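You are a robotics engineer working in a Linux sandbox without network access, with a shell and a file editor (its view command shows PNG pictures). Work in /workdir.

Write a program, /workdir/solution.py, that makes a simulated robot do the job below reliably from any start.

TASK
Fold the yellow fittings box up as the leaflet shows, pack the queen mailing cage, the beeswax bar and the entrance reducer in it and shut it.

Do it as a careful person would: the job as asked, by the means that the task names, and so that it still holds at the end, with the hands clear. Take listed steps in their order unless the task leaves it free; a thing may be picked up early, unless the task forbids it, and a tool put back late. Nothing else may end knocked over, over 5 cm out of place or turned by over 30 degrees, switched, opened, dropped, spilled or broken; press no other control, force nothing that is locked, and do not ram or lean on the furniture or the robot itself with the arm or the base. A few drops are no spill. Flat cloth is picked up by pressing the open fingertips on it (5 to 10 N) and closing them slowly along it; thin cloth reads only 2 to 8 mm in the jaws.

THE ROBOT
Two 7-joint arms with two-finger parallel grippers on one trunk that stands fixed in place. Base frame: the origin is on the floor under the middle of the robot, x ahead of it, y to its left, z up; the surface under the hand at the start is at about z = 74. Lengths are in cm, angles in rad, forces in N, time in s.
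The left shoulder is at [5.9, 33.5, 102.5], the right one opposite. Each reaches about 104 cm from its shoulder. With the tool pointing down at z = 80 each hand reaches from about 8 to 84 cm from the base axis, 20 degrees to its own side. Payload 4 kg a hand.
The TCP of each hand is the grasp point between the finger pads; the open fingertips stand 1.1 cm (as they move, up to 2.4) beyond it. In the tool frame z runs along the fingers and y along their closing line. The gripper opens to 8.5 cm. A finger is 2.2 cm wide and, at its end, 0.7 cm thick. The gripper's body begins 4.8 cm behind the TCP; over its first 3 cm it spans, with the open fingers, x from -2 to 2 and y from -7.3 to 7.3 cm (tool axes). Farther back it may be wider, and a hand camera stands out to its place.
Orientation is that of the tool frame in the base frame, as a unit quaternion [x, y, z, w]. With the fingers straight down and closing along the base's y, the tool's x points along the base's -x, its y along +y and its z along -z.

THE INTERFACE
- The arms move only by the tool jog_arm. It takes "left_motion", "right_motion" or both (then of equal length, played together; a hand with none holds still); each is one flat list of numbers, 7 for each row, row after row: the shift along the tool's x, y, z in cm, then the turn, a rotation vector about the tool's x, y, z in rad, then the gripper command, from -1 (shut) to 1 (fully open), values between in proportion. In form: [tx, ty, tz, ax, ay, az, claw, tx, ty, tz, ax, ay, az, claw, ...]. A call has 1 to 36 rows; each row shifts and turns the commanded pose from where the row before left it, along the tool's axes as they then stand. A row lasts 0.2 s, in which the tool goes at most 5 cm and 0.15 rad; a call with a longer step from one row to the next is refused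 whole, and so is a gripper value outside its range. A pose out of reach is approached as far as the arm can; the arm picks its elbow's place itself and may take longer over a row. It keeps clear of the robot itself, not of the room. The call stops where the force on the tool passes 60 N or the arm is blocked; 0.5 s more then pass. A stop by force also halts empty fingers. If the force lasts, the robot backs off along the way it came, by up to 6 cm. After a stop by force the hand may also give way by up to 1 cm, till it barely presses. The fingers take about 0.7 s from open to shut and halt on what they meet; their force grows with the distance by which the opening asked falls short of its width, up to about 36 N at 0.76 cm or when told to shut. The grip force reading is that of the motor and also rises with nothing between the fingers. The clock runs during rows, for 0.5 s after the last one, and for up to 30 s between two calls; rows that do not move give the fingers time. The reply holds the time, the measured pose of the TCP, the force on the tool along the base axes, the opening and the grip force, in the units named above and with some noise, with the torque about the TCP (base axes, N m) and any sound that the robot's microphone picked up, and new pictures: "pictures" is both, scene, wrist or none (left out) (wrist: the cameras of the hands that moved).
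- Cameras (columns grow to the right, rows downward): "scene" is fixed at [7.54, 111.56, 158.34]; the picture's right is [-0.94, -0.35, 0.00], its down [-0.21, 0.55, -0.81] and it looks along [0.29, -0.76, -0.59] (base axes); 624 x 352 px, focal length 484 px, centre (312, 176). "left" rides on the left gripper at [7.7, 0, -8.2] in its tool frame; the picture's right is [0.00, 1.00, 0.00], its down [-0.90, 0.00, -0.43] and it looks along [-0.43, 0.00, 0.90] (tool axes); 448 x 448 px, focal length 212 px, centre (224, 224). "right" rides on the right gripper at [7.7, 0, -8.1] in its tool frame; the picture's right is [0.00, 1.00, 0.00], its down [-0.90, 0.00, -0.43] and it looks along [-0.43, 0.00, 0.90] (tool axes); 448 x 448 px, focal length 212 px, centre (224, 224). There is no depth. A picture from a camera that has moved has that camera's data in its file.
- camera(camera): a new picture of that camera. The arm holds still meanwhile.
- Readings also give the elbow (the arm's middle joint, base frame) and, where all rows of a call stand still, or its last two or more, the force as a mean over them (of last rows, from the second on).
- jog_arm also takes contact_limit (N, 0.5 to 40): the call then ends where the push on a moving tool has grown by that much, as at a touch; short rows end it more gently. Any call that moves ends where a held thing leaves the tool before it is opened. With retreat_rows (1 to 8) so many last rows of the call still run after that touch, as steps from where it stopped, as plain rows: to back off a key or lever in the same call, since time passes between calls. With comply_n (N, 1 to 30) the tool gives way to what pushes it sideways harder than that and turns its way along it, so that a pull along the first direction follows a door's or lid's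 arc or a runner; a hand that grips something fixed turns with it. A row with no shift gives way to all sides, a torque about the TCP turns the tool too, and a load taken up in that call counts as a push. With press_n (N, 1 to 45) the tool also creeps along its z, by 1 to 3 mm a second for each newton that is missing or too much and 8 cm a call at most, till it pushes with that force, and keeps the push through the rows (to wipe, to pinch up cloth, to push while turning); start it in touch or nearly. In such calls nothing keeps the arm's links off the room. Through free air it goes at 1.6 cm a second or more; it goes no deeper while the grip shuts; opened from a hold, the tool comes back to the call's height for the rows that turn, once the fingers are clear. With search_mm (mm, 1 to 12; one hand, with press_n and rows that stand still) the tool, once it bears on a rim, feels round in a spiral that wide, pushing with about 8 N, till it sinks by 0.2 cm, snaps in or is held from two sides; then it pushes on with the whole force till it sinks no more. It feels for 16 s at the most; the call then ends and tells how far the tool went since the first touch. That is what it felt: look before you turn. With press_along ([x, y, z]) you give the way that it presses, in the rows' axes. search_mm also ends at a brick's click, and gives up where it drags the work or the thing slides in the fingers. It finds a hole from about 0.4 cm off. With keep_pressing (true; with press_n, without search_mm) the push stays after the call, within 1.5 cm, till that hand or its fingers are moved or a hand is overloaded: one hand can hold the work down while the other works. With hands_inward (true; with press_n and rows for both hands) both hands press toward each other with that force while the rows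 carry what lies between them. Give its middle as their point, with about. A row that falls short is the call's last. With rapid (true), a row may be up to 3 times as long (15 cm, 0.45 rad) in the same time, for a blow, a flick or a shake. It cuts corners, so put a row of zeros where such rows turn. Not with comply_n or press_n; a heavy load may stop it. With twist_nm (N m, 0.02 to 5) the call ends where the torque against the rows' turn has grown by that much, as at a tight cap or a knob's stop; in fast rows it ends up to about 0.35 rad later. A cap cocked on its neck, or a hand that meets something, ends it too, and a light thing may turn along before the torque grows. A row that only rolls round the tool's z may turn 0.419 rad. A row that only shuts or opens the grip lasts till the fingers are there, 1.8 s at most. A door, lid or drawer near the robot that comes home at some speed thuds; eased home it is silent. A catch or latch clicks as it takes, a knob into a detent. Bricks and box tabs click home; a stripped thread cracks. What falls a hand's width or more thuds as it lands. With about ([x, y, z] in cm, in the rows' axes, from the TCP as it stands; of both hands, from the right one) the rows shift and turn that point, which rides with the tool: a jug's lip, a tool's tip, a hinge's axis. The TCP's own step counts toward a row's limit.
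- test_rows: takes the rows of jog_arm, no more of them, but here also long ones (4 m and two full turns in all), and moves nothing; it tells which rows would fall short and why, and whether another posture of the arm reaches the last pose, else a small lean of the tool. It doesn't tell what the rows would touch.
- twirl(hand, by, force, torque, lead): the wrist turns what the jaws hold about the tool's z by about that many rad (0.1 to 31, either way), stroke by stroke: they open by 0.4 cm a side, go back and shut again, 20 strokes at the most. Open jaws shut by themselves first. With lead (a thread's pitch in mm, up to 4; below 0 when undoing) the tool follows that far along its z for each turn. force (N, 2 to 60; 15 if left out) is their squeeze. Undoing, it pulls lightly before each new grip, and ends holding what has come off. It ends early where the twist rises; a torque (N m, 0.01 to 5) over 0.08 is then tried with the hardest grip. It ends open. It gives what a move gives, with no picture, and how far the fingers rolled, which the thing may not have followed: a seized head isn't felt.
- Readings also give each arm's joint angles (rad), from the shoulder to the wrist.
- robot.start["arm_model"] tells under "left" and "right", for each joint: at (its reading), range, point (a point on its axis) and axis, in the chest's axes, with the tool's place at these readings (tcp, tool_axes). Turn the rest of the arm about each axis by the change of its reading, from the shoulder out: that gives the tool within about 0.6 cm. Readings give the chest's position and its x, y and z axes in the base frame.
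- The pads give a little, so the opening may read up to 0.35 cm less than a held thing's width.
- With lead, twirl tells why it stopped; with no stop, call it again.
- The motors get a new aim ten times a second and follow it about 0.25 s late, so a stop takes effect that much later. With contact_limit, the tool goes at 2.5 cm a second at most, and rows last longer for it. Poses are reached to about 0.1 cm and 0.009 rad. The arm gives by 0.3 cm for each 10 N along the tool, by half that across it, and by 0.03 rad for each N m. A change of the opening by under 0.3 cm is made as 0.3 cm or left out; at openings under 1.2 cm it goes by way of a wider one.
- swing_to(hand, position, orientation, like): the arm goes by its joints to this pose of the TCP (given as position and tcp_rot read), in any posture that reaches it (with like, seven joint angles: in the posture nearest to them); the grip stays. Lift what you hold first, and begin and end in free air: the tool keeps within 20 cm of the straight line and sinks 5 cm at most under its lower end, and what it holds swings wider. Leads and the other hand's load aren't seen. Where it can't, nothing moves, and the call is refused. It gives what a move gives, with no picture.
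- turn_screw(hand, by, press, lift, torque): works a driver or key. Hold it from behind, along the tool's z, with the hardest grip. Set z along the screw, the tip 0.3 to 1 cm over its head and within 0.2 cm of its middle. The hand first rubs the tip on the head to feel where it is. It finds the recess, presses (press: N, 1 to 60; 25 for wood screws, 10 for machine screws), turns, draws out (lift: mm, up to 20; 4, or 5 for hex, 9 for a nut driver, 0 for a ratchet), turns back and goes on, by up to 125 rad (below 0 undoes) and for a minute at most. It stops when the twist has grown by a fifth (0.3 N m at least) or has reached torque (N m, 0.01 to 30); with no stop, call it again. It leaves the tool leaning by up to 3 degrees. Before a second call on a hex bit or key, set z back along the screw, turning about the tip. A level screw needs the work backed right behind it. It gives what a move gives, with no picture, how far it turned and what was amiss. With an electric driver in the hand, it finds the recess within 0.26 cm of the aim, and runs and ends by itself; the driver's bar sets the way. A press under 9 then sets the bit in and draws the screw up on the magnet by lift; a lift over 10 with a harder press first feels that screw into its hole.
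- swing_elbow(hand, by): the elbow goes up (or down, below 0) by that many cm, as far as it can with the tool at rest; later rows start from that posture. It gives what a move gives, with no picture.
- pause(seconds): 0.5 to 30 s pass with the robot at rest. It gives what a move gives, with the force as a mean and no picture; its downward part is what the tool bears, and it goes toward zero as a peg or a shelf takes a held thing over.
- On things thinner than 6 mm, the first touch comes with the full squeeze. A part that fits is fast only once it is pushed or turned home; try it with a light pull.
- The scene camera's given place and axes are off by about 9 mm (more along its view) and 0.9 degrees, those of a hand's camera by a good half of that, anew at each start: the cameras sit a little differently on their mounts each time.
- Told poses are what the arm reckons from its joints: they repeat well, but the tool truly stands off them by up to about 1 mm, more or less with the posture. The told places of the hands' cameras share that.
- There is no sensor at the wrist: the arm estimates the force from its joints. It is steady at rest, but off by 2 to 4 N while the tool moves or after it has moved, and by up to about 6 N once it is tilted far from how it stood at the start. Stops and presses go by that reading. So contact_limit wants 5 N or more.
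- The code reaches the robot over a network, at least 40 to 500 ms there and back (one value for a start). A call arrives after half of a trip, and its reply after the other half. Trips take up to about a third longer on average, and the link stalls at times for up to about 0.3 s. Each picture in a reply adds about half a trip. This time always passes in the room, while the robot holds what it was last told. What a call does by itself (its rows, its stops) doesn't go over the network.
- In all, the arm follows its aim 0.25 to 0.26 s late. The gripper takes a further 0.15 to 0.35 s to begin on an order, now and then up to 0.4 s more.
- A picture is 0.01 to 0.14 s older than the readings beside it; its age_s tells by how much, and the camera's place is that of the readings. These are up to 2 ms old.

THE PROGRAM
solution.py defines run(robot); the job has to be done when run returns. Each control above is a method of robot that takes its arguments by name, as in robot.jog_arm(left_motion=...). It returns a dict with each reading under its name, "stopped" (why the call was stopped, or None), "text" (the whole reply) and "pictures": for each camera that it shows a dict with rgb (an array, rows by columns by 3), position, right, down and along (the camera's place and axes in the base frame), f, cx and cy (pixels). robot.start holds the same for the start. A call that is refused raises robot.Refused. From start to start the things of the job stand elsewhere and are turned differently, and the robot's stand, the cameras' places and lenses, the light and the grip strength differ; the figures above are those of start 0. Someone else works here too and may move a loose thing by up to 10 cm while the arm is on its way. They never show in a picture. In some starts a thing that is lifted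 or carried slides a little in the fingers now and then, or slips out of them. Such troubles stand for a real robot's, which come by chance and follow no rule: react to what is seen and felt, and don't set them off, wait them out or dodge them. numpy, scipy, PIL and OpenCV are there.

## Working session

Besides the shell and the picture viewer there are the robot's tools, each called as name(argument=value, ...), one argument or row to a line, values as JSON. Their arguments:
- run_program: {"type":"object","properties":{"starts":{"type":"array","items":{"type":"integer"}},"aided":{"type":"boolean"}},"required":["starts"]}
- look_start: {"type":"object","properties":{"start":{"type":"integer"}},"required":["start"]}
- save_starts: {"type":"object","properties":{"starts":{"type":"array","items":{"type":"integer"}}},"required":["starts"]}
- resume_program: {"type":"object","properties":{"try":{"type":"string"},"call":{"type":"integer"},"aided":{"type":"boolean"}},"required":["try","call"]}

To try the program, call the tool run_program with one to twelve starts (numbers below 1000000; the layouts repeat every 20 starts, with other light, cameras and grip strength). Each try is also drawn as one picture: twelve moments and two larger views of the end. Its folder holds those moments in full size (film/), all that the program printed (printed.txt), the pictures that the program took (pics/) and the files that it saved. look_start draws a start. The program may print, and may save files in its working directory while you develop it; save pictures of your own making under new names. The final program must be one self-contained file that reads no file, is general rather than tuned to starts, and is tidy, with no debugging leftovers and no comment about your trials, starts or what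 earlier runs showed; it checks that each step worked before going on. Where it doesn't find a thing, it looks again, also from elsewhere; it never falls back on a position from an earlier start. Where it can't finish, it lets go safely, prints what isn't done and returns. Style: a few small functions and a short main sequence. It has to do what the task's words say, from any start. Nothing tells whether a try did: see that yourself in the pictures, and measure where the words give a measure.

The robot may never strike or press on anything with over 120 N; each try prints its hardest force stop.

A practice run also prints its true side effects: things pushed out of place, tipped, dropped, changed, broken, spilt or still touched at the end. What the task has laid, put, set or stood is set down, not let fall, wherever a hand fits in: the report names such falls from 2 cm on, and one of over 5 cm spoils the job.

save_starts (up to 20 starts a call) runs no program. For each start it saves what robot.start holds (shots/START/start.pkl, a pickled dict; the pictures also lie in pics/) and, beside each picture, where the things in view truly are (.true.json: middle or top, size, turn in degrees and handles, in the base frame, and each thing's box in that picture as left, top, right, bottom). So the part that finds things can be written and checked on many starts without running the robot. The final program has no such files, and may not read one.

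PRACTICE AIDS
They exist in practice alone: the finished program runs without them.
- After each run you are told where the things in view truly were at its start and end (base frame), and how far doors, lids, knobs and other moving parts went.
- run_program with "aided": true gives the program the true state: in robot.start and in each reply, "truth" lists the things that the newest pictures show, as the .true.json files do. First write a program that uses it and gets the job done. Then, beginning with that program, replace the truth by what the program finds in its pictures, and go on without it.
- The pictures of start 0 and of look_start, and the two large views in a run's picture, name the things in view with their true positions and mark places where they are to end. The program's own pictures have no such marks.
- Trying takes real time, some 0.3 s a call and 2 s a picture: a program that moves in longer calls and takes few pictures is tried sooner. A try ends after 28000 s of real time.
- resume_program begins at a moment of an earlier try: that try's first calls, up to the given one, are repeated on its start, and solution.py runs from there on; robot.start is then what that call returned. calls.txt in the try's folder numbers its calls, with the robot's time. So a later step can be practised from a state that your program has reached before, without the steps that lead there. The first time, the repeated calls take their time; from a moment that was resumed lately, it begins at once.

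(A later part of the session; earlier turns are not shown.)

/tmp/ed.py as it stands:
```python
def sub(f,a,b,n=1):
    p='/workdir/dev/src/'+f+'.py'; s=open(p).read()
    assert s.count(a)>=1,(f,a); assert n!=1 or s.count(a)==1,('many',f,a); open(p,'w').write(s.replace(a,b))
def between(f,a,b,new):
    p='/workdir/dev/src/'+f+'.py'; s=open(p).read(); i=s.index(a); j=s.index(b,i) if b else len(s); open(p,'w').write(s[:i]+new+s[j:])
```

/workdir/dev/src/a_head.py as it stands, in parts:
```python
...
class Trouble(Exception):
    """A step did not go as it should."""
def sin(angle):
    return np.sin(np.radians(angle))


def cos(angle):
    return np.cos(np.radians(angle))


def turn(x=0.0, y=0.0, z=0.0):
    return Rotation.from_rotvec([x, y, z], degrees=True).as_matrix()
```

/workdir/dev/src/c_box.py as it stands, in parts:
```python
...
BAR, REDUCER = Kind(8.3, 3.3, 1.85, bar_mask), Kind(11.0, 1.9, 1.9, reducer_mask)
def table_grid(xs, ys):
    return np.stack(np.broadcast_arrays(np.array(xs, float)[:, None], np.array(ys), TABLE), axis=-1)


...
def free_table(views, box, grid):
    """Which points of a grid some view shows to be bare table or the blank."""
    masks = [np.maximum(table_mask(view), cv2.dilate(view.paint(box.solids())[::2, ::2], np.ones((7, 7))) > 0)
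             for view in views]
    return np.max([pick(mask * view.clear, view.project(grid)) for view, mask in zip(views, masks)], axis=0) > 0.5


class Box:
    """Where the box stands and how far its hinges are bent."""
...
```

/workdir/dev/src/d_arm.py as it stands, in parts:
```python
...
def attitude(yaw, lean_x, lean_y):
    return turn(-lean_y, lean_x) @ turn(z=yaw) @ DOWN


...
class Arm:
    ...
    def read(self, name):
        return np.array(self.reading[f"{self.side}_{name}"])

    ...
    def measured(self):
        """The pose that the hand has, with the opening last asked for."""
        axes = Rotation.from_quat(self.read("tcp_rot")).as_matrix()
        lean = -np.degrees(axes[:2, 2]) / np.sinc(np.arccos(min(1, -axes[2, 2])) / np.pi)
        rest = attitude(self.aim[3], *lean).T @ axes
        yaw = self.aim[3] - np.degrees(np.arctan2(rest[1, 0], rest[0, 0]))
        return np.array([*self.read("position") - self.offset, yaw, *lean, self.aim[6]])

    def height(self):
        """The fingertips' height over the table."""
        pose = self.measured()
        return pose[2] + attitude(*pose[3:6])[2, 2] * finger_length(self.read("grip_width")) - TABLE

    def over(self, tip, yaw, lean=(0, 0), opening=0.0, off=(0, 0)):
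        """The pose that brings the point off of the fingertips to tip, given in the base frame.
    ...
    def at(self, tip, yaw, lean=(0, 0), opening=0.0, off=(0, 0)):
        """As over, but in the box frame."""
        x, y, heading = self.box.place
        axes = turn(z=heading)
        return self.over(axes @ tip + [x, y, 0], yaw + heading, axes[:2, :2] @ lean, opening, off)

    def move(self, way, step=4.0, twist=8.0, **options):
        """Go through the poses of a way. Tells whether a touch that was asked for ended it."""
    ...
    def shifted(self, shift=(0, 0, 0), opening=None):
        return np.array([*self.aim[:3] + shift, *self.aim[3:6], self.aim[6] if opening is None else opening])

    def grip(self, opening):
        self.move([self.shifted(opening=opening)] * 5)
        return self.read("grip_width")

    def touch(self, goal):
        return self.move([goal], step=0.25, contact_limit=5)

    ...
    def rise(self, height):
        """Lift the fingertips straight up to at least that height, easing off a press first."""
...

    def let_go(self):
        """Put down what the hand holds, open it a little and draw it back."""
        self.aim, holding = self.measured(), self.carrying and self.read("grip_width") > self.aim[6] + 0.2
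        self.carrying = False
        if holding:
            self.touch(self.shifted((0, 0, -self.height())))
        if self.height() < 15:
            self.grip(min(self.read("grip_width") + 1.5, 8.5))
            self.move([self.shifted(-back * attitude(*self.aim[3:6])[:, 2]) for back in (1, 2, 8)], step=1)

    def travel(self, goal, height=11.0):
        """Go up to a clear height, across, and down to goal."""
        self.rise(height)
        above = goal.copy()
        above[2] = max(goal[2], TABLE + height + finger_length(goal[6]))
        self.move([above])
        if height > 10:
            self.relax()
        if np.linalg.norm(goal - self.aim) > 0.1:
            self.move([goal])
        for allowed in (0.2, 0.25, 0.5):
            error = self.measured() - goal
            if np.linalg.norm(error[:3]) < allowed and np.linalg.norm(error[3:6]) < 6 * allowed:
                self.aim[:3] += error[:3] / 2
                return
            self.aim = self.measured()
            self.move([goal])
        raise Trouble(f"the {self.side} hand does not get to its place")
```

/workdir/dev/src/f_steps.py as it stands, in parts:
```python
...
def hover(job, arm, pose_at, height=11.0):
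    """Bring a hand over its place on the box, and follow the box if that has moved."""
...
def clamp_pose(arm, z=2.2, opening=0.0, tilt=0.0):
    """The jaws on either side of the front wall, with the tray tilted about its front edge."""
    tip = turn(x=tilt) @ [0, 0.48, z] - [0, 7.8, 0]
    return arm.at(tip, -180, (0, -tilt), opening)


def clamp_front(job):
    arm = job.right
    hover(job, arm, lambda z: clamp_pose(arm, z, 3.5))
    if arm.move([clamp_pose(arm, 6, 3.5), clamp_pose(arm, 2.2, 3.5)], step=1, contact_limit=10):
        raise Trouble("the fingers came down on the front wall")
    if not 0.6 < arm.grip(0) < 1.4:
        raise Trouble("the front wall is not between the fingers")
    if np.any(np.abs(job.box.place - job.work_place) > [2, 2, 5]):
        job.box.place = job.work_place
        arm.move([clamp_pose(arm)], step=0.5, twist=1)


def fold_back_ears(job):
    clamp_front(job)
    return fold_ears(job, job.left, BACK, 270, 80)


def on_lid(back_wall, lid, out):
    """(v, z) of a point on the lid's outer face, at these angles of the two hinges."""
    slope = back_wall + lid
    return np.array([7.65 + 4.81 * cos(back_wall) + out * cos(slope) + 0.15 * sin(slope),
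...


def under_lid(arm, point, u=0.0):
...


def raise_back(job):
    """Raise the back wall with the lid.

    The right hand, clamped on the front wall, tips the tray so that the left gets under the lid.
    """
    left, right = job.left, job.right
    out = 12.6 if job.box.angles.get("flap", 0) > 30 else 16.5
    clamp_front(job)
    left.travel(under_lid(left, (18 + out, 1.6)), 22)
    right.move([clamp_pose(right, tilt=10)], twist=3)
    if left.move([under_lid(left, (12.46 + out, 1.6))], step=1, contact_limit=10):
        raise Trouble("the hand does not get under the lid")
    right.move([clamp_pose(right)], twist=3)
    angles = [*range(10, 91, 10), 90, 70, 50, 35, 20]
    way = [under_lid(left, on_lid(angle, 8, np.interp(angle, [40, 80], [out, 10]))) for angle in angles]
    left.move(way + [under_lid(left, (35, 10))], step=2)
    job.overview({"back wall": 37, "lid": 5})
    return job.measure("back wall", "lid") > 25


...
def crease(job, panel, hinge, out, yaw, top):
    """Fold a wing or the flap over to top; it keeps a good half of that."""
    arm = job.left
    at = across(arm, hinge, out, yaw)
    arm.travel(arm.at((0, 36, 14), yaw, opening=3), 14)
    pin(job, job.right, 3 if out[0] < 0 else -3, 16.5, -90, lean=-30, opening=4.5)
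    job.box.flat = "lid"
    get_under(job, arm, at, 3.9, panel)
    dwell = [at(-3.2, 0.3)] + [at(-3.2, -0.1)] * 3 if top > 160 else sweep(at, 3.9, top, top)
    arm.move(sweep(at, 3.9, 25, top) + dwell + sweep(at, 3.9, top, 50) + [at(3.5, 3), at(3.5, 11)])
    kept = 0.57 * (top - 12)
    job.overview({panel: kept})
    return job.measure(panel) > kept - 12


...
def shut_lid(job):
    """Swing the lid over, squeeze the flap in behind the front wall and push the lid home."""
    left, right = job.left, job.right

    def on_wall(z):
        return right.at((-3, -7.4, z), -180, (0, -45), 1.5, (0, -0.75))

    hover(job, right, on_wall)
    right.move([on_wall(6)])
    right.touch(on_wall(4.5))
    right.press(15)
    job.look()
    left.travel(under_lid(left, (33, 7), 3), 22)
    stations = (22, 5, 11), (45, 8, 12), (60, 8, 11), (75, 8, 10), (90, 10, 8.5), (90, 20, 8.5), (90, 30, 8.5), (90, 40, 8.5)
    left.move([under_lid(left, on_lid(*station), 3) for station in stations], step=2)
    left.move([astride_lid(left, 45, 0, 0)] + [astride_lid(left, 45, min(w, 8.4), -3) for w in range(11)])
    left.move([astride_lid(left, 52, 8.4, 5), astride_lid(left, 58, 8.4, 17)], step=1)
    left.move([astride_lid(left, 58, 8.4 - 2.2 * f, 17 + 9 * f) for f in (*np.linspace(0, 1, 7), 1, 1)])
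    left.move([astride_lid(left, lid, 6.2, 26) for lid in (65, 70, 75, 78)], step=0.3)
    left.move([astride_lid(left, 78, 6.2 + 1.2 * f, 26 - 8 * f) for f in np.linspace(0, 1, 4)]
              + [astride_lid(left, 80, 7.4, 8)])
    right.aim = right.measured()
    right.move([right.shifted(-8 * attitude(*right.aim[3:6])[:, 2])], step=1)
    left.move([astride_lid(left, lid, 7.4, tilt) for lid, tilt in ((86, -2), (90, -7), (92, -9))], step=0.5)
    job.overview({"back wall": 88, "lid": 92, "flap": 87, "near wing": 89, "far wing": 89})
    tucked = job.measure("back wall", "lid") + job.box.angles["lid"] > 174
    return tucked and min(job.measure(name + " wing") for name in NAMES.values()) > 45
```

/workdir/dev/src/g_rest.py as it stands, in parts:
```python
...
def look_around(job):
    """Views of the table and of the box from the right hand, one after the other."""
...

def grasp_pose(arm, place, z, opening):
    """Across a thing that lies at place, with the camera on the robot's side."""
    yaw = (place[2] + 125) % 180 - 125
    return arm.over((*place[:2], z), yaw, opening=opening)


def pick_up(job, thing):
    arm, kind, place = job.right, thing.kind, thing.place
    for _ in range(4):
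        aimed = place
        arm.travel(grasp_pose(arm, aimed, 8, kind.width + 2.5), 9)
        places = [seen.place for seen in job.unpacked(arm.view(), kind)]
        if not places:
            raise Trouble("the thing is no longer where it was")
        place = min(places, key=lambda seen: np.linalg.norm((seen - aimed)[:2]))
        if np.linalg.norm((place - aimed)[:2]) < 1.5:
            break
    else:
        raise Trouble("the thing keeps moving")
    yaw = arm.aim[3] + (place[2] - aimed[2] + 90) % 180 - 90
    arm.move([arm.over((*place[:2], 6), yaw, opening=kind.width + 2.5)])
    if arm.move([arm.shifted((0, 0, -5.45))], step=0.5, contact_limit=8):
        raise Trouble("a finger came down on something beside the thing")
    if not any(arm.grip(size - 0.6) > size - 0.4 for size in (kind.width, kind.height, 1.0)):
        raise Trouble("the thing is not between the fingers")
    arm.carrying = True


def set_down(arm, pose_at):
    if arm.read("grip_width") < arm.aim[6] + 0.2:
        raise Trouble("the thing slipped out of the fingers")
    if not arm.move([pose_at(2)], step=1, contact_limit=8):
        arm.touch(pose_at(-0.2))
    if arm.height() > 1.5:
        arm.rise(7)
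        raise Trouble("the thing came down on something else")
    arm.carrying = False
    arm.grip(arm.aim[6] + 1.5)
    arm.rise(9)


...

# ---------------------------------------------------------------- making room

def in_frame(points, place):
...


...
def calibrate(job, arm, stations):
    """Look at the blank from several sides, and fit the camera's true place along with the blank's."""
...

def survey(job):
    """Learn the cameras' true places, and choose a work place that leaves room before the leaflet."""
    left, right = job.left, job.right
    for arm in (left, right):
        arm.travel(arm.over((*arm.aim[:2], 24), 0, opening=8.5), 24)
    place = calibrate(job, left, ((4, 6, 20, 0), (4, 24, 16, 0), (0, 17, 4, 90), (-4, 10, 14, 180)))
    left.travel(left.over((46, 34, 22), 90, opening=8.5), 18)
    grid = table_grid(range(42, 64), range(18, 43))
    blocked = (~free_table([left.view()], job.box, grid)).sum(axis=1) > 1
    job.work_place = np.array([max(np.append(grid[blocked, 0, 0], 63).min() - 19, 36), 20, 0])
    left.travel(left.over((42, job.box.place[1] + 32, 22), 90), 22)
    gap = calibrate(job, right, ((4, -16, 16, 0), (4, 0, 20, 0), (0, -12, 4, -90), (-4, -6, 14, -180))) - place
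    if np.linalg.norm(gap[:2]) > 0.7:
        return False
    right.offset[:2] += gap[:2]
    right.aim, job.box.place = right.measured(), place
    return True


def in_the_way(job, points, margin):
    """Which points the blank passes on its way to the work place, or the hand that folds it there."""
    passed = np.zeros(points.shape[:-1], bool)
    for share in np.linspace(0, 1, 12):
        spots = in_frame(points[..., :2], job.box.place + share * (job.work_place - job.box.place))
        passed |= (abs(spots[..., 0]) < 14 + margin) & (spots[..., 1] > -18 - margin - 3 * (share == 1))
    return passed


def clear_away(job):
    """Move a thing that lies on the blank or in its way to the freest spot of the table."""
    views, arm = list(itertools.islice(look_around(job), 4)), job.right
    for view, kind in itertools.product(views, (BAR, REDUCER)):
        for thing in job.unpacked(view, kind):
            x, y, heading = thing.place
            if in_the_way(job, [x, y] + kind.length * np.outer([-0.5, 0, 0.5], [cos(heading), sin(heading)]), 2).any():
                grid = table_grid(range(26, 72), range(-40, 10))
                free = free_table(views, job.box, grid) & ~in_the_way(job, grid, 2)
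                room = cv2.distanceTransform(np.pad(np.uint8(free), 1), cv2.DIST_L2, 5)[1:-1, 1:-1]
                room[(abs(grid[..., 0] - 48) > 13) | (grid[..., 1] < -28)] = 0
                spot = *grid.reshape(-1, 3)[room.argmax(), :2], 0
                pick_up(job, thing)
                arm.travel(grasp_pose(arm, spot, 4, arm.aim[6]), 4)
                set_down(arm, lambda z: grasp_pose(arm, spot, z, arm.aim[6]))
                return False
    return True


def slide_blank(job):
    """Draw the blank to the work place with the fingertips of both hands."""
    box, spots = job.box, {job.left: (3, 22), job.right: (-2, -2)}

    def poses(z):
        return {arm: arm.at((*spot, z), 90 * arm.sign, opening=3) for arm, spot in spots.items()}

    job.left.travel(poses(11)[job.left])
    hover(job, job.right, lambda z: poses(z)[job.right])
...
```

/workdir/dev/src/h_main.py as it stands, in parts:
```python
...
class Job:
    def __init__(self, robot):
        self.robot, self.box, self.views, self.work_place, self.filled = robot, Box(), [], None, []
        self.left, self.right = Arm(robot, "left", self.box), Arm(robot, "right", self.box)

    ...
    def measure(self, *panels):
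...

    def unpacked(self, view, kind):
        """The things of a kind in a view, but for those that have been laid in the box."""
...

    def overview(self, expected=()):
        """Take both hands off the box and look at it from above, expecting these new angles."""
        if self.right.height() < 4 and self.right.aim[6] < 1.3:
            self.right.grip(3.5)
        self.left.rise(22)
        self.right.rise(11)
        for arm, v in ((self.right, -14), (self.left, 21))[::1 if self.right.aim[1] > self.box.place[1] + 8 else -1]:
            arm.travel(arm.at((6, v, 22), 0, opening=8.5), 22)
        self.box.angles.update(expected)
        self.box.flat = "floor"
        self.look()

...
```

```bash
cd /workdir && cat dev/ed.py && python3 - <<'E'
exec(open('/workdir/dev/ed.py').read())
# survey
between('g_rest.py','def survey(job):','def in_the_way','''def choose_work_place(job):
    """A place for the box that leaves the hands room before the leaflet and before what stands to the left."""
    job.left.travel(job.left.over((46, 34, 22), 90, opening=8.5), 18)
    views = [job.left.view()]

    def free_up_to(grid, axis):
        blocked = (~free_table(views, job.box, grid)).sum(axis=1 - axis, keepdims=True) > 1
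        return np.where(blocked, grid[..., axis], np.inf).min()

    x = np.clip(free_up_to(table_grid(range(42, 64), range(18, 43)), 0) - 19, 36, 44)
    y = np.clip(free_up_to(table_grid(np.arange(35, x + 14), range(54, 72)), 1) - 50, 8, 20)
    return np.array([x, y, 0])


def survey(job):
    """Learn the cameras' true places and how the two arms' told poses differ, and choose the work place."""
    left, right = job.left, job.right
    for arm in (left, right):
        arm.travel(arm.over((*arm.aim[:2], 24), 0, opening=8.5), 24)
    square = -job.box.place[2]
    place = calibrate(job, left, ((4, 6, 20, square), (4, 24, 17, square + 25), (0, 17, 4, 90), (-4, 10, 14, 180)))
    job.work_place = choose_work_place(job)
    left.travel(left.over((42, place[1] + 32, 22), 90), 22)
    gap = calibrate(job, right, ((4, -16, 16, square - 15), (4, 0, 20, square), (0, -12, 4, -90), (-4, -6, 14, -180)))
    gap = (gap - place)[:2]
    if np.linalg.norm(gap) > 0.7:
        return False
    right.offset[:2] += gap
    right.aim, job.box.place = right.measured(), place
    return True


''')
between('g_rest.py','def grasp_pose','# ---------------------------------------------------------------- making room','''def grasp_pose(arm, place, z, opening):
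    """Across a thing that lies at place, within the wrist's range, and leaning off the leaflet if the camera faces it."""
    most = np.degrees(np.arctan2(*(place[:2] - arm.shoulder[:2])[::-1])) - 8
    yaw = most - (most - place[2]) % 180
    return arm.over((*place[:2], z), yaw, np.interp(yaw, [-120, -90], [14, 0]) * np.array([cos(yaw), sin(yaw)]), opening)


def level_lean(arm, yaw):
    """The lean at which the thing in the hand lies level at another yaw."""
    return turn(z=yaw - arm.aim[3])[:2, :2] @ arm.aim[4:6]


def pick_up(job, thing):
    arm, kind, place = job.right, thing.kind, thing.place
    job.misses.append(place[:2])
    for _ in range(4):
        aimed = place
        arm.travel(grasp_pose(arm, aimed, 8, kind.width + 2.5), 9)
        places = [seen.place for seen in job.unpacked(arm.view(), kind)]
        if not places:
            raise Trouble("the thing is no longer where it was")
        place = min(places, key=lambda seen: np.linalg.norm((seen - aimed)[:2]))
        if np.linalg.norm((place - aimed)[:2]) < 1.5:
            break
    else:
        raise Trouble("the thing keeps moving")
    yaw = arm.aim[3] + (place[2] - aimed[2] + 90) % 180 - 90
    arm.move([arm.over((*place[:2], 6), yaw, arm.aim[4:6], kind.width + 2.5)])
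    if arm.move([arm.shifted((0, 0, -5.42))], step=0.5, contact_limit=8):
        raise Trouble("a finger came down on something beside the thing")
    if not any(arm.grip(size - 0.6) > size - 0.4 for size in (kind.width, kind.height, 1.0)):
        raise Trouble("the thing is not between the fingers")
    arm.carrying = True
    job.misses.pop()


def set_down(arm, pose_at):
    if arm.read("grip_width") < arm.aim[6] + 0.2:
        raise Trouble("the thing slipped out of the fingers")
    if not arm.move([pose_at(2)], step=1, contact_limit=8):
        arm.touch(pose_at(-0.2))
    if arm.height() > 1.5:
        arm.rise(7)
        raise Trouble("the thing came down on something else")
    arm.carrying = False
    arm.grip(arm.aim[6] + 1.5)
    arm.rise(9)


def pack(job, kind, lane):
    """Lay the palest thing of a kind that is not yet packed lengthwise in its lane of the box."""
    arm, things = job.right, []
    for view in look_around(job):
        things = max(things, job.worth_trying(view, kind), key=len)
        if len(things) >= (2 if kind is BAR and not job.filled else 1):
            break
    if not things:
        job.misses.clear()
        raise Trouble("the thing is not to be seen")
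    pick_up(job, things[0])
    lean, opening = level_lean(arm, -90), arm.aim[6]

    def pose_at(z, v=0.2):
        return arm.at((lane, v, z), -90, lean, opening)

    hover(job, arm, lambda z: pose_at(z, -16), 4 if in_frame(arm.aim[:2], job.box.place)[1] < -15 else 7)
    arm.travel(pose_at(7), 7)
    set_down(arm, pose_at)
    job.filled.append(lane)
    return True


''')
between('g_rest.py','def clear_away','def slide_blank','''def put_aside(job, thing, views):
    """Lay a thing on the freest spot of the table."""
    arm, grid = job.right, table_grid(range(26, 72), range(-40, 10))
    free = free_table(views, job.box, grid) & ~in_the_way(job, grid, 2)
    room = cv2.distanceTransform(np.pad(np.uint8(free), 1), cv2.DIST_L2, 5)[1:-1, 1:-1]
    room[(abs(grid[..., 0] - 48) > 13) | (grid[..., 1] < -28)] = 0
    x, y, _ = grid.reshape(-1, 3)[room.argmax()]
    pick_up(job, thing)
    lean, opening = level_lean(arm, -10), arm.aim[6]

    def pose_at(z):
        return arm.over((x, y, z), -10, lean, opening)

    arm.travel(pose_at(4), 4)
    set_down(arm, pose_at)


def clear_away(job):
    """Put aside what lies on the blank or in its way."""
    views = list(itertools.islice(look_around(job), 4))
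    for view, kind in itertools.product(views, (BAR, REDUCER)):
        for thing in job.worth_trying(view, kind):
            x, y, heading = thing.place
            if in_the_way(job, [x, y] + kind.length * np.outer([-0.5, 0, 0.5], [cos(heading), sin(heading)]), 2).any():
                put_aside(job, thing, views)
                return False
    return True


''')
sub('h_main.py','''        self.robot, self.box, self.views, self.work_place, self.filled = robot, Box(), [], None, []
''','''        self.robot, self.box, self.views, self.work_place = robot, Box(), [], None
        self.filled, self.misses = [], []  # the lanes that are packed, and the places of grasps that failed
''')
sub('h_main.py','''    def overview(''','''    def worth_trying(self, view, kind):
        """As unpacked, but for those that the hand has twice found not to be there."""
        return [thing for thing in self.unpacked(view, kind)
                if sum(np.linalg.norm(thing.place[:2] - place) < 2.5 for place in self.misses) < 2]

    def overview(''')
sub('h_main.py','''        for arm, v in ((self.right, -14), (self.left, 21))[::1 if self.right.aim[1] > self.box.place[1] + 8 else -1]:
            arm.travel(arm.at((6, v, 22), 0, opening=8.5), 22)''','''        stations = (self.right, -14, 0), (self.left, 21, 18)
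        for arm, v, yaw in stations[::1 if self.right.aim[1] > self.box.place[1] + 8 else -1]:
            arm.travel(arm.at((6, v, 22), yaw - self.box.place[2], opening=8.5), 22)''')
# arm
between('d_arm.py','    def let_go(self):','    def travel','''    def let_go(self):
        """Put down what the hand holds, open it a little and draw it back, unwinding a wrist that is at its end."""
        self.aim, holding = self.measured(), self.carrying and self.read("grip_width") > self.aim[6] + 0.2
        self.carrying = False
        if holding:
            self.touch(self.shifted((0, 0, -self.height())))
        roll, back = self.read("joint angles")[6], np.zeros(7)
        back[3] = self.sign * np.degrees(roll - np.clip(roll, -2.8, 2.8))
        if self.height() < 15:
            self.grip(min(self.read("grip_width") + 1.5, 8.5))
            back[:3] = -8 * attitude(*self.aim[3:6])[:, 2]
        self.move([self.aim + share * back for share in (0.12, 0.25, 1)], step=1)

''')
sub('d_arm.py','''        if np.linalg.norm(goal - self.aim) > 0.1:
            self.move([goal])
''','''        if np.linalg.norm(goal - self.aim) > 0.5 and self.move([goal], step=1, contact_limit=12):
            raise Trouble(f"the {self.side} hand met something on its way down")
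''')
# folding
between('f_steps.py','def clamp_front','def fold_back_ears','''def move_tray(job, place):
    """Slide the box to a place with the hand that clamps its front wall."""
    job.box.place = place
    job.right.move([clamp_pose(job.right)], step=0.7, twist=1)


def clamp_front(job):
    arm = job.right
    hover(job, arm, lambda z: clamp_pose(arm, z, 3.5))
    if arm.move([clamp_pose(arm, 6, 3.5), clamp_pose(arm, 2.2, 3.5)], step=1, contact_limit=10):
        raise Trouble("the fingers came down on the front wall")
    if not 0.6 < arm.grip(0) < 1.4:
        raise Trouble("the front wall is not between the fingers")
    if np.any(np.abs(job.box.place - job.work_place) > [2, 2, 5]):
        move_tray(job, job.work_place)


''')
sub('f_steps.py','''    The right hand, clamped on the front wall, tips the tray so that the left gets under the lid.
''','''    The right hand, clamped on the front wall, draws the tray clear of what stands to the left
    and tips it, so that the other hand gets under the lid.
''')
sub('f_steps.py','''    left.travel(under_lid(left, (18 + out, 1.6)), 22)
''','''    move_tray(job, job.work_place - [0, 11, 0])
    left.travel(under_lid(left, (32.5, 1.6)), 22)
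''')
sub('f_steps.py','''    left.move(way + [under_lid(left, (35, 10))], step=2)
''','''    left.move(way + [under_lid(left, (32.5, 10))], step=2)
    left.rise(22)
    move_tray(job, job.work_place)
''')
sub('f_steps.py',"arm.travel(arm.at((0, 36, 14), yaw, opening=3), 14)","arm.travel(arm.at((0, 34, 17), max(yaw, 60), opening=3), 17)")
sub('f_steps.py','''    left.travel(under_lid(left, (33, 7), 3), 22)
''','''    edge = on_lid(job.measure("back wall", "lid"), job.box.angles["lid"], 14.3)
    left.travel(under_lid(left, (edge[0] + 3, 7), 3), 22)
''')
E
dev/mk3; grep -n "def between" -A6 dev/ed.py | head -3
```

```text
def sub(f,a,b,n=1):
    p='/workdir/dev/src/'+f+'.py'; s=open(p).read()
    assert s.count(a)>=1,(f,a); assert n!=1 or s.count(a)==1,('many',f,a); open(p,'w').write(s.replace(a,b))
def between(f,a,b,new):
    p='/workdir/dev/src/'+f+'.py'; s=open(p).read(); i=s.index(a); j=s.index(b,i) if b else len(s); open(p,'w').write(s[:i]+new+s[j:])
4:def between(f,a,b,new):
5-    p='/workdir/dev/src/'+f+'.py'; s=open(p).read(); i=s.index(a); j=s.index(b,i) if b else len(s); open(p,'w').write(s[:i]+new+s[j:])Traceback (most recent call last):
  File "<stdin>", line 3, in <module>
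  File "<string>", line 5, in between
FileNotFoundError: [Errno 2] No such file or directory: '/workdir/dev/src/g_rest.py.py'
```

```bash
cd /workdir && sed -i "s/+f+'.py'/+f.replace('.py','')+'.py'/g" dev/ed.py; ls -t /tmp/bash_jobs.$UID/ | head -3; d=$(ls -td /tmp/bash_jobs.$UID/* | sed -n 2p); ls $d
```

```text
6cff116b9337
__pycache__
dev
pics
runs
shots
solution.py
start0
```

```bash
cd /workdir && cat > /tmp/e1.py <<'E'
exec(open('/workdir/dev/ed.py').read())
# survey
between('g_rest','def survey(job):','def in_the_way','''def choose_work_place(job):
    """A place for the box that leaves the hands room before the leaflet and before what stands to the left."""
    job.left.travel(job.left.over((46, 34, 22), 90, opening=8.5), 18)
    views = [job.left.view()]

    def free_up_to(grid, axis):
        blocked = (~free_table(views, job.box, grid)).sum(axis=1 - axis, keepdims=True) > 1
        return np.where(blocked, grid[..., axis], np.inf).min()

    x = np.clip(free_up_to(table_grid(range(42, 64), range(18, 43)), 0) - 19, 36, 44)
    y = np.clip(free_up_to(table_grid(np.arange(35, x + 14), range(54, 72)), 1) - 50, 8, 20)
    return np.array([x, y, 0])


def survey(job):
    """Learn the cameras' true places and how the two arms' told poses differ, and choose the work place."""
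    left, right = job.left, job.right
    for arm in (left, right):
        arm.travel(arm.over((*arm.aim[:2], 24), 0, opening=8.5), 24)
    square = -job.box.place[2]
    place = calibrate(job, left, ((4, 6, 20, square), (4, 24, 17, square + 25), (0, 17, 4, 90), (-4, 10, 14, 180)))
    job.work_place = choose_work_place(job)
    left.travel(left.over((42, place[1] + 32, 22), 90), 22)
    gap = calibrate(job, right, ((4, -16, 16, square - 15), (4, 0, 20, square), (0, -12, 4, -90), (-4, -6, 14, -180)))
    gap = (gap - place)[:2]
    if np.linalg.norm(gap) > 0.7:
        return False
    right.offset[:2] += gap
    right.aim, job.box.place = right.measured(), place
    return True


''')
between('g_rest','def grasp_pose','# ---------------------------------------------------------------- making room','''def grasp_pose(arm, place, z, opening):
    """Across a thing that lies at place, within the wrist's range, and leaning off the leaflet if the camera faces it."""
    most = np.degrees(np.arctan2(*(place[:2] - arm.shoulder[:2])[::-1])) - 8
    yaw = most - (most - place[2]) % 180
    return arm.over((*place[:2], z), yaw, np.interp(yaw, [-120, -90], [14, 0]) * np.array([cos(yaw), sin(yaw)]), opening)


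def level_lean(arm, yaw):
    """The lean at which the thing in the hand lies level at another yaw."""
    return turn(z=yaw - arm.aim[3])[:2, :2] @ arm.aim[4:6]


def pick_up(job, thing):
    arm, kind, place = job.right, thing.kind, thing.place
    job.misses.append(place[:2])
    for _ in range(4):
        aimed = place
        arm.travel(grasp_pose(arm, aimed, 8, kind.width + 2.5), 9)
        places = [seen.place for seen in job.unpacked(arm.view(), kind)]
        if not places:
            raise Trouble("the thing is no longer where it was")
        place = min(places, key=lambda seen: np.linalg.norm((seen - aimed)[:2]))
        if np.linalg.norm((place - aimed)[:2]) < 1.5:
            break
    else:
        raise Trouble("the thing keeps moving")
    yaw = arm.aim[3] + (place[2] - aimed[2] + 90) % 180 - 90
    arm.move([arm.over((*place[:2], 6), yaw, arm.aim[4:6], kind.width + 2.5)])
    if arm.move([arm.shifted((0, 0, -5.42))], step=0.5, contact_limit=8):
        raise Trouble("a finger came down on something beside the thing")
    if not any(arm.grip(size - 0.6) > size - 0.4 for size in (kind.width, kind.height, 1.0)):
        raise Trouble("the thing is not between the fingers")
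    arm.carrying = True
    job.misses.pop()


def set_down(arm, pose_at):
    if arm.read("grip_width") < arm.aim[6] + 0.2:
        raise Trouble("the thing slipped out of the fingers")
    if not arm.move([pose_at(2)], step=1, contact_limit=8):
        arm.touch(pose_at(-0.2))
    if arm.height() > 1.5:
        arm.rise(7)
        raise Trouble("the thing came down on something else")
    arm.carrying = False
    arm.grip(arm.aim[6] + 1.5)
    arm.rise(9)


def pack(job, kind, lane):
    """Lay the palest thing of a kind that is not yet packed lengthwise in its lane of the box."""
    arm, things = job.right, []
    for view in look_around(job):
        things = max(things, job.worth_trying(view, kind), key=len)
        if len(things) >= (2 if kind is BAR and not job.filled else 1):
            break
    if not things:
        job.misses.clear()
        raise Trouble("the thing is not to be seen")
    pick_up(job, things[0])
    lean, opening = level_lean(arm, -90), arm.aim[6]

    def pose_at(z, v=0.2):
        return arm.at((lane, v, z), -90, lean, opening)

    hover(job, arm, lambda z: pose_at(z, -16), 4 if in_frame(arm.aim[:2], job.box.place)[1] < -15 else 7)
    arm.travel(pose_at(7), 7)
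    set_down(arm, pose_at)
    job.filled.append(lane)
    return True


''')
between('g_rest','def clear_away','def slide_blank','''def put_aside(job, thing, views):
    """Lay a thing on the freest spot of the table."""
    arm, grid = job.right, table_grid(range(26, 72), range(-40, 10))
    free = free_table(views, job.box, grid) & ~in_the_way(job, grid, 2)
    room = cv2.distanceTransform(np.pad(np.uint8(free), 1), cv2.DIST_L2, 5)[1:-1, 1:-1]
    room[(abs(grid[..., 0] - 48) > 13) | (grid[..., 1] < -28)] = 0
    x, y, _ = grid.reshape(-1, 3)[room.argmax()]
    pick_up(job, thing)
    lean, opening = level_lean(arm, -10), arm.aim[6]

    def pose_at(z):
        return arm.over((x, y, z), -10, lean, opening)

    arm.travel(pose_at(4), 4)
    set_down(arm, pose_at)


def clear_away(job):
    """Put aside what lies on the blank or in its way."""
    views = list(itertools.islice(look_around(job), 4))
    for view, kind in itertools.product(views, (BAR, REDUCER)):
        for thing in job.worth_trying(view, kind):
            x, y, heading = thing.place
            if in_the_way(job, [x, y] + kind.length * np.outer([-0.5, 0, 0.5], [cos(heading), sin(heading)]), 2).any():
                put_aside(job, thing, views)
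                return False
    return True


''')
sub('h_main','''        self.robot, self.box, self.views, self.work_place, self.filled = robot, Box(), [], None, []
''','''        self.robot, self.box, self.views, self.work_place = robot, Box(), [], None
        self.filled, self.misses = [], []  # the lanes that are packed, and the places of grasps that failed
''')
sub('h_main','''    def overview(''','''    def worth_trying(self, view, kind):
        """As unpacked, but for those that the hand has twice found not to be there."""
        return [thing for thing in self.unpacked(view, kind)
                if sum(np.linalg.norm(thing.place[:2] - place) < 2.5 for place in self.misses) < 2]

    def overview(''')
sub('h_main','''        for arm, v in ((self.right, -14), (self.left, 21))[::1 if self.right.aim[1] > self.box.place[1] + 8 else -1]:
            arm.travel(arm.at((6, v, 22), 0, opening=8.5), 22)''','''        stations = (self.right, -14, 0), (self.left, 21, 18)
        for arm, v, yaw in stations[::1 if self.right.aim[1] > self.box.place[1] + 8 else -1]:
            arm.travel(arm.at((6, v, 22), yaw - self.box.place[2], opening=8.5), 22)''')
# arm
between('d_arm','    def let_go(self):','    def travel','''    def let_go(self):
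        """Put down what the hand holds, open it a little and draw it back, unwinding a wrist that is at its end."""
        self.aim, holding = self.measured(), self.carrying and self.read("grip_width") > self.aim[6] + 0.2
        self.carrying = False
        if holding:
            self.touch(self.shifted((0, 0, -self.height())))
        roll, back = self.read("joint angles")[6], np.zeros(7)
        back[3] = self.sign * np.degrees(roll - np.clip(roll, -2.8, 2.8))
        if self.height() < 15:
            self.grip(min(self.read("grip_width") + 1.5, 8.5))
            back[:3] = -8 * attitude(*self.aim[3:6])[:, 2]
        self.move([self.aim + share * back for share in (0.12, 0.25, 1)], step=1)

''')
sub('d_arm','''        if np.linalg.norm(goal - self.aim) > 0.1:
            self.move([goal])
''','''        if np.linalg.norm(goal - self.aim) > 0.15 and self.move([goal], step=1, contact_limit=12):
            raise Trouble(f"the {self.side} hand met something on its way down")
''')
# folding
between('f_steps','def clamp_front','def fold_back_ears','''def move_tray(job, place):
    """Slide the box to a place with the hand that clamps its front wall."""
    job.box.place = place
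    job.right.move([clamp_pose(job.right)], step=0.7, twist=1)


def clamp_front(job):
    arm = job.right
    hover(job, arm, lambda z: clamp_pose(arm, z, 3.5))
    if arm.move([clamp_pose(arm, 6, 3.5), clamp_pose(arm, 2.2, 3.5)], step=1, contact_limit=10):
        raise Trouble("the fingers came down on the front wall")
    if not 0.6 < arm.grip(0) < 1.4:
        raise Trouble("the front wall is not between the fingers")
    if np.any(np.abs(job.box.place - job.work_place) > [2, 2, 5]):
        move_tray(job, job.work_place)


''')
sub('f_steps','''    The right hand, clamped on the front wall, tips the tray so that the left gets under the lid.
''','''    The right hand, clamped on the front wall, draws the tray clear of what stands to the left
    and tips it, so that the other hand gets under the lid.
''')
sub('f_steps','''    left.travel(under_lid(left, (18 + out, 1.6)), 22)
''','''    move_tray(job, job.work_place - [0, 11, 0])
    left.travel(under_lid(left, (32.5, 1.6)), 22)
''')
sub('f_steps','''    left.move(way + [under_lid(left, (35, 10))], step=2)
''','''    left.move(way + [under_lid(left, (32.5, 10))], step=2)
    left.rise(22)
    move_tray(job, job.work_place)
''')
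sub('f_steps',"arm.travel(arm.at((0, 36, 14), yaw, opening=3), 14)","arm.travel(arm.at((0, 35, 17), max(yaw, 60), opening=3), 17)")
sub('f_steps','''    left.travel(under_lid(left, (33, 7), 3), 22)
''','''    edge = on_lid(job.measure("back wall", "lid"), job.box.angles["lid"], 14.3)
    left.travel(under_lid(left, (edge[0] + 4, 7), 3), 22)
''')
E
python3 /tmp/e1.py && dev/mk3; cat dev/ll
```

```text
#!/bin/bash
# ll N [cols]: logs of the newest N runs
for d in $(ls -dt /workdir/runs/* | head -${1:-1} | tac); do echo "#### $d"; cut -c1-${2:-170} $d/log.txt; tail -5 $d/printed.txt; done
```

run_program(
  starts=[0,1,3,10],
  aided=true,
)

```text
start 0: the program ran to its end; ended at 1140 s after 561 calls; force stops 0; side effects: none; picture: runs/053_start0/film.png
truly, at the start (base frame, cm): yellow fittings box middle [41.7, 14.8, 74.1], turned 17.0 degrees; queen mailing cage middle [33.3, -14.4, 75.0], turned -122.0 degrees; yellow fittings box inside top [41.7, 15.0, 74.3], turned 17.0 degrees; beeswax bar middle [42.2, -12.7, 74.9], turned -73.0 degrees; entrance reducer middle [70.0, -4.1, 74.9], turned -130.0 degrees; yellow fittings box right side middle [52.3, 18.0, 74.1], turned to 0.0 degrees (shut 90.0, open 0.0); yellow fittings box right front ear middle [55.3, 8.2, 74.1], turned to -0.0 degrees (shut 90.0, open 0.0); yellow fittings box right back ear middle [49.4, 27.6, 74.1], turned to 0.0 degrees (shut 90.0, open 0.0); yellow fittings box front wall middle [44.6, 5.2, 74.1], turned to -0.0 degrees (shut 90.0, open 0.0); yellow fittings box back wall middle [38.8, 24.5, 74.1], turned to -0.0 degrees (shut 90.0, open 0.0); yellow fittings box wall top middle [45.4, 2.6, 74.1], turned to -0.0 degrees (shut 90.0, open 0.0); yellow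 fittings box inner wall middle [46.2, 0.0, 74.1], turned to 0.0 degrees (shut 90.0, open 0.0); yellow fittings box right lid wing middle [45.6, 36.8, 74.1], turned to 0.0 degrees (shut 90.0, open 0.0); yellow fittings box left side middle [31.1, 11.7, 74.1], turned to 0.0 degrees (shut 90.0, open 0.0); yellow fittings box lid middle [36.1, 33.6, 74.1], turned to 0.0 degrees (shut 90.0, open 0.0); yellow fittings box left front ear middle [34.1, 1.9, 74.1], turned to -0.0 degrees (shut 90.0, open 0.0)
truly, at the end (base frame, cm): yellow fittings box inside top [44.1, 20.1, 74.3], turned 0.0 degrees; yellow fittings box wall top middle [44.1, 12.6, 79.0], turned to 81.1 degrees (shut 90.0, open 0.0); yellow fittings box front wall middle [44.1, 12.2, 76.6], turned to 89.5 degrees (shut 90.0, open 0.0); yellow fittings box inner wall middle [44.1, 13.0, 76.7], turned to 98.0 degrees (shut 90.0, open 0.0); yellow fittings box lid flap middle [44.1, 13.4, 76.6], turned to 85.7 degrees (shut 90.0, open 0.0); yellow fittings box lid middle [44.1, 20.6, 78.8], turned to 94.0 degrees (shut 90.0, open 0.0); yellow fittings box right lid wing middle [52.4, 20.4, 76.9], turned to 88.7 degrees (shut 90.0, open 0.0); yellow fittings box right side middle [52.8, 19.9, 76.6], turned to 89.5 degrees (shut 90.0, open 0.0); yellow fittings box back wall middle [44.1, 27.7, 76.6], turned to 87.5 degrees (shut 90.0, open 0.0); yellow fittings box left lid wing middle [35.9, 20.4, 76.9], turned to 88.6 degrees (shut 90.0, open 0.0); yellow fittings box left side middle [35.4, 20.0, 76.6], turned to 89.5 degrees (shut 90.0, open 0.0); fittings box leaflet middle [80.8, 27.5, 87.3], turned -94.0 degrees
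truly, parts that move: yellow fittings box right side turns from 90 (shut) to 0 (open) degrees: 0 at the start, 0 to 160.1 on the way, 89.5 at the end; yellow fittings box right front ear turns from 90 (shut) to 0 (open) degrees: -0 at the start, -74.9 to 107.1 on the way, 89.6 at the end; yellow fittings box right back ear turns from 90 (shut) to 0 (open) degrees: 0 at the start, -74.8 to 90.1 on the way, 89.6 at the end; yellow fittings box front wall turns from 90 (shut) to 0 (open) degrees: -0 at the start, -0.1 to 92.5 on the way, 89.5 at the end; yellow fittings box back wall turns from 90 (shut) to 0 (open) degrees: -0 at the start, -1.8 to 90.5 on the way, 87.5 at the end; yellow fittings box wall top turns from 90 (shut) to 0 (open) degrees: -0 at the start, -0 to 91.4 on the way, 81.1 at the end; yellow fittings box inner wall turns from 90 (shut) to 0 (open) degrees: 0 at the start, -0.5 to 121.6 on the way, 98 at the end; yellow fittings box right lid wing turns from 90 (shut) to 0 (open) degrees: 0 at the start, 0 to 110.6 on the way, 88.7 at the end

start 1: the program ran to its end; ended at 1202 s after 568 calls; force stops 0; side effects: none; picture: runs/053_start1/film.png
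truly, at the start (base frame, cm): yellow fittings box middle [37.9, 11.3, 74.1], turned 6.0 degrees; queen mailing cage middle [59.7, -7.0, 75.0], turned 42.0 degrees; yellow fittings box inside top [37.9, 11.5, 74.3], turned 6.0 degrees; beeswax bar middle [41.8, -13.8, 74.9], turned 21.0 degrees; entrance reducer middle [31.3, -18.1, 74.9], turned 115.0 degrees; yellow fittings box right back ear middle [47.8, 22.5, 74.1], turned to 0.0 degrees (shut 90.0, open 0.0); yellow fittings box right side middle [48.9, 12.5, 74.1], turned to 0.0 degrees (shut 90.0, open 0.0); fittings box leaflet middle [73.9, 23.1, 87.3], turned -101.0 degrees; yellow fittings box back wall middle [36.8, 21.3, 74.1], turned to -0.0 degrees (shut 90.0, open 0.0); yellow fittings box right lid wing middle [45.7, 32.2, 74.1], turned to 0.0 degrees (shut 90.0, open 0.0); yellow fittings box right front ear middle [50.0, 2.4, 74.1], turned to -0.0 degrees (shut 90.0, open 0.0); yellow fittings box inner wall middle [39.6, -4.1, 74.1], turned to 0.0 degrees (shut 90.0, open 0.0); yellow fittings box wall top middle [39.3, -1.4, 74.1], turned to -0.0 degrees (shut 90.0, open 0.0); yellow fittings box lid middle [35.8, 30.8, 74.1], turned to 0.0 degrees (shut 90.0, open 0.0); yellow fittings box front wall middle [39.0, 1.3, 74.1], turned to -0.0 degrees (shut 90.0, open 0.0); yellow fittings box left back ear middle [25.8, 20.1, 74.1], turned to 0.0 degrees (shut 90.0, open 0.0)
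truly, at the end (base frame, cm): yellow fittings box inside top [44.0, 19.8, 74.3], turned 0.0 degrees; yellow fittings box wall top middle [44.0, 12.3, 79.0], turned to 84.0 degrees (shut 90.0, open 0.0); yellow fittings box front wall middle [44.0, 12.0, 76.6], turned to 89.4 degrees (shut 90.0, open 0.0); yellow fittings box inner wall middle [44.0, 12.7, 76.7], turned to 95.1 degrees (shut 90.0, open 0.0); yellow fittings box lid flap middle [44.0, 13.1, 76.8], turned to 86.2 degrees (shut 90.0, open 0.0); yellow fittings box lid middle [44.0, 20.4, 78.8], turned to 93.5 degrees (shut 90.0, open 0.0); yellow fittings box right lid wing middle [52.3, 20.1, 77.0], turned to 88.3 degrees (shut 90.0, open 0.0); yellow fittings box right side middle [52.7, 19.6, 76.6], turned to 89.4 degrees (shut 90.0, open 0.0); yellow fittings box back wall middle [44.1, 27.4, 76.6], turned to 87.4 degrees (shut 90.0, open 0.0); yellow fittings box left lid wing middle [35.8, 20.2, 77.0], turned to 88.4 degrees (shut 90.0, open 0.0); yellow fittings box left side middle [35.3, 19.7, 76.6], turned to 89.4 degrees (shut 90.0, open 0.0); fittings box leaflet middle [73.9, 23.1, 87.3], turned -101.0 degrees; follower board middle [49.0, 78.5, 81.7], turned -90.0 degrees; slotted separator middle [44.0, 78.5, 78.7], turned -90.0 degrees; board rack middle [46.5, 78.5, 76.1], turned -90.0 degrees
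truly, parts that move: yellow fittings box right back ear turns from 90 (shut) to 0 (open) degrees: 0 at the start, -74.5 to 90.1 on the way, 89.5 at the end; yellow fittings box right side turns from 90 (shut) to 0 (open) degrees: 0 at the start, 0 to 160 on the way, 89.4 at the end; yellow fittings box back wall turns from 90 (shut) to 0 (open) degrees: -0 at the start, -1.6 to 90.5 on the way, 87.4 at the end; yellow fittings box right lid wing turns from 90 (shut) to 0 (open) degrees: 0 at the start, 0 to 108.8 on the way, 88.3 at the end; yellow fittings box right front ear turns from 90 (shut) to 0 (open) degrees: -0 at the start, -74.5 to 104.2 on the way, 89.6 at the end; yellow fittings box inner wall turns from 90 (shut) to 0 (open) degrees: 0 at the start, -0.6 to 121 on the way, 95.1 at the end; yellow fittings box wall top turns from 90 (shut) to 0 (open) degrees: -0 at the start, -0 to 92.8 on the way, 84 at the end; yellow fittings box lid turns from 90 (shut) to 0 (open) degrees: 0 at the start, -0.4 to 93.5 on the way, 93.5 at the end

start 3: the program ran to its end; ended at 1470 s after 647 calls; force stops 1, the hardest at 60 N; side effects: none; picture: runs/053_start3/film.png
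truly, at the start (base frame, cm): yellow fittings box middle [58.8, 3.2, 74.2], turned 1.0 degrees; queen mailing cage middle [43.7, -24.8, 75.0], turned -91.0 degrees; yellow fittings box inside top [58.8, 3.4, 74.3], turned 1.0 degrees; beeswax bar middle [51.6, -24.8, 74.9], turned 68.0 degrees; entrance reducer middle [63.5, -13.3, 75.2], turned -106.0 degrees; yellow fittings box left back ear middle [47.5, 13.1, 74.2], turned to 0.0 degrees (shut 90.0, open 0.0); yellow fittings box left side middle [47.7, 3.0, 74.2], turned to -0.0 degrees (shut 90.0, open 0.0); yellow fittings box left lid wing middle [48.4, 23.0, 74.1], turned to 0.0 degrees (shut 90.0, open 0.0); yellow fittings box back wall middle [58.6, 13.3, 74.1], turned to -0.0 degrees (shut 90.0, open 0.0); yellow fittings box left front ear middle [47.9, -7.2, 74.2], turned to -0.0 degrees (shut 90.0, open 0.0); yellow fittings box lid middle [58.4, 22.8, 74.1], turned to 0.0 degrees (shut 90.0, open 0.0); yellow fittings box inner wall middle [59.0, -12.3, 74.1], turned to 0.0 degrees (shut 90.0, open 0.0); yellow fittings box front wall middle [58.9, -6.9, 74.2], turned to -0.0 degrees (shut 90.0, open 0.0); yellow fittings box wall top middle [59.0, -9.6, 74.1], turned to 0.0 degrees (shut 90.0, open 0.0); yellow fittings box right back ear middle [69.6, 13.4, 74.2], turned to 0.0 degrees (shut 90.0, open 0.0); yellow fittings box lid flap middle [58.3, 31.9, 74.1], turned to 0.0 degrees (shut 90.0, open 0.0)
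truly, at the end (base frame, cm): yellow fittings box inside top [43.8, 15.0, 74.3], turned 0.0 degrees; yellow fittings box wall top middle [43.8, 7.5, 79.0], turned to 83.3 degrees (shut 90.0, open 0.0); yellow fittings box front wall middle [43.8, 7.2, 76.6], turned to 89.4 degrees (shut 90.0, open 0.0); yellow fittings box inner wall middle [43.8, 7.9, 76.7], turned to 95.8 degrees (shut 90.0, open 0.0); yellow fittings box lid flap middle [43.8, 8.4, 76.5], turned to 85.4 degrees (shut 90.0, open 0.0); yellow fittings box lid middle [43.8, 15.6, 78.7], turned to 94.3 degrees (shut 90.0, open 0.0); yellow fittings box right lid wing middle [52.1, 15.3, 76.9], turned to 88.4 degrees (shut 90.0, open 0.0); yellow fittings box right side middle [52.5, 14.9, 76.6], turned to 89.5 degrees (shut 90.0, open 0.0); yellow fittings box back wall middle [43.8, 22.6, 76.6], turned to 87.5 degrees (shut 90.0, open 0.0); yellow fittings box left lid wing middle [35.6, 15.3, 76.9], turned to 88.5 degrees (shut 90.0, open 0.0); yellow fittings box left side middle [35.2, 14.9, 76.6], turned to 89.5 degrees (shut 90.0, open 0.0); fittings box leaflet middle [83.1, 20.6, 87.3], turned -94.0 degrees; slotted separator middle [54.0, 73.5, 78.7], turned -90.0 degrees; follower board middle [59.0, 73.5, 81.7], turned -90.0 degrees; board rack middle [56.5, 73.5, 76.1], turned -90.0 degrees
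truly, parts that move: yellow fittings box left back ear turns from 90 (shut) to 0 (open) degrees: 0 at the start, -68.7 to 83.2 on the way, 83 at the end; yellow fittings box left side turns from 90 (shut) to 0 (open) degrees: -0 at the start, -0 to 158.3 on the way, 89.5 at the end; yellow fittings box left lid wing turns from 90 (shut) to 0 (open) degrees: 0 at the start, 0 to 110.5 on the way, 88.5 at the end; yellow fittings box back wall turns from 90 (shut) to 0 (open) degrees: -0 at the start, -2 to 90.5 on the way, 87.5 at the end; yellow fittings box left front ear turns from 90 (shut) to 0 (open) degrees: -0 at the start, -68.7 to 105.4 on the way, 89.6 at the end; yellow fittings box lid turns from 90 (shut) to 0 (open) degrees: 0 at the start, -0.9 to 94.3 on the way, 94.3 at the end; yellow fittings box inner wall turns from 90 (shut) to 0 (open) degrees: 0 at the start, 0 to 123.1 on the way, 95.8 at the end; yellow fittings box front wall turns from 90 (shut) to 0 (open) degrees: -0 at the start, -0 to 92.5 on the way, 89.4 at the end
fold_side: stopped in row 7 (right hand): the force on the tool passed its limit at 60 N (the readings are from after the stop); the commanded pose is now the measured one
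pack: a finger came down on something beside the thing

start 10: the program ran to its end; ended at 1269 s after 624 calls; force stops 0; side effects: none; picture: runs/053_start10/film.png
truly, at the start (base frame, cm): yellow fittings box middle [53.2, 2.5, 74.1], turned -2.0 degrees; queen mailing cage middle [50.1, -25.2, 75.0], turned -111.0 degrees; yellow fittings box inside top [53.2, 2.6, 74.3], turned -2.0 degrees; beeswax bar middle [34.5, -13.0, 74.9], turned -53.0 degrees; entrance reducer middle [60.3, -26.2, 74.9], turned -124.0 degrees; yellow fittings box left back ear middle [42.6, 12.9, 74.1], turned to 0.0 degrees (shut 90.0, open 0.0); yellow fittings box inner wall middle [52.7, -13.0, 74.1], turned to 0.0 degrees (shut 90.0, open 0.0); yellow fittings box left side middle [42.2, 2.9, 74.1], turned to 0.0 degrees (shut 90.0, open 0.0); yellow fittings box back wall middle [53.6, 12.5, 74.1], turned to -0.0 degrees (shut 90.0, open 0.0); yellow fittings box left lid wing middle [43.9, 22.8, 74.1], turned to 0.0 degrees (shut 90.0, open 0.0); yellow fittings box wall top middle [52.8, -10.3, 74.1], turned to -0.0 degrees (shut 90.0, open 0.0); yellow fittings box lid middle [53.9, 22.1, 74.1], turned to 0.0 degrees (shut 90.0, open 0.0); yellow fittings box right front ear middle [63.9, -8.2, 74.1], turned to -0.0 degrees (shut 90.0, open 0.0); yellow fittings box front wall middle [52.9, -7.6, 74.1], turned to -0.0 degrees (shut 90.0, open 0.0); yellow fittings box left front ear middle [41.8, -7.4, 74.1], turned to -0.0 degrees (shut 90.0, open 0.0); yellow fittings box right back ear middle [64.6, 12.1, 74.1], turned to 0.0 degrees (shut 90.0, open 0.0)
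truly, at the end (base frame, cm): yellow fittings box inside top [44.0, 15.1, 74.3], turned 0.0 degrees; yellow fittings box wall top middle [44.0, 7.6, 79.0], turned to 84.9 degrees (shut 90.0, open 0.0); yellow fittings box front wall middle [44.0, 7.3, 76.6], turned to 89.4 degrees (shut 90.0, open 0.0); yellow fittings box inner wall middle [44.0, 8.0, 76.6], turned to 94.3 degrees (shut 90.0, open 0.0); yellow fittings box lid flap middle [44.0, 8.4, 76.4], turned to 85.0 degrees (shut 90.0, open 0.0); yellow fittings box lid middle [44.0, 15.7, 78.7], turned to 94.7 degrees (shut 90.0, open 0.0); yellow fittings box right side middle [52.7, 14.9, 76.6], turned to 89.6 degrees (shut 90.0, open 0.0); yellow fittings box right lid wing middle [52.3, 15.4, 76.8], turned to 88.4 degrees (shut 90.0, open 0.0); yellow fittings box back wall middle [44.0, 22.7, 76.6], turned to 87.5 degrees (shut 90.0, open 0.0); yellow fittings box left lid wing middle [35.7, 15.5, 76.8], turned to 88.1 degrees (shut 90.0, open 0.0); yellow fittings box left side middle [35.3, 15.0, 76.6], turned to 89.6 degrees (shut 90.0, open 0.0); fittings box leaflet middle [77.1, 6.5, 87.3], turned -88.0 degrees; follower board middle [54.0, 73.5, 81.7], turned -90.0 degrees; slotted separator middle [49.0, 73.5, 78.7], turned -90.0 degrees; board rack middle [51.5, 73.5, 76.1], turned -90.0 degrees
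truly, parts that move: yellow fittings box left back ear turns from 90 (shut) to 0 (open) degrees: 0 at the start, -73.8 to 84.3 on the way, 84.1 at the end; yellow fittings box inner wall turns from 90 (shut) to 0 (open) degrees: 0 at the start, -0.8 to 121 on the way, 94.3 at the end; yellow fittings box left side turns from 90 (shut) to 0 (open) degrees: 0 at the start, 0 to 159.8 on the way, 89.6 at the end; yellow fittings box back wall turns from 90 (shut) to 0 (open) degrees: -0 at the start, -1.1 to 90.5 on the way, 87.5 at the end; yellow fittings box left lid wing turns from 90 (shut) to 0 (open) degrees: 0 at the start, 0 to 108 on the way, 88.1 at the end; yellow fittings box wall top turns from 90 (shut) to 0 (open) degrees: -0 at the start, -0 to 94 on the way, 84.9 at the end; yellow fittings box lid turns from 90 (shut) to 0 (open) degrees: 0 at the start, -1.6 to 94.7 on the way, 94.7 at the end; yellow fittings box right front ear turns from 90 (shut) to 0 (open) degrees: -0 at the start, -73.2 to 104.4 on the way, 89.6 at the end
```

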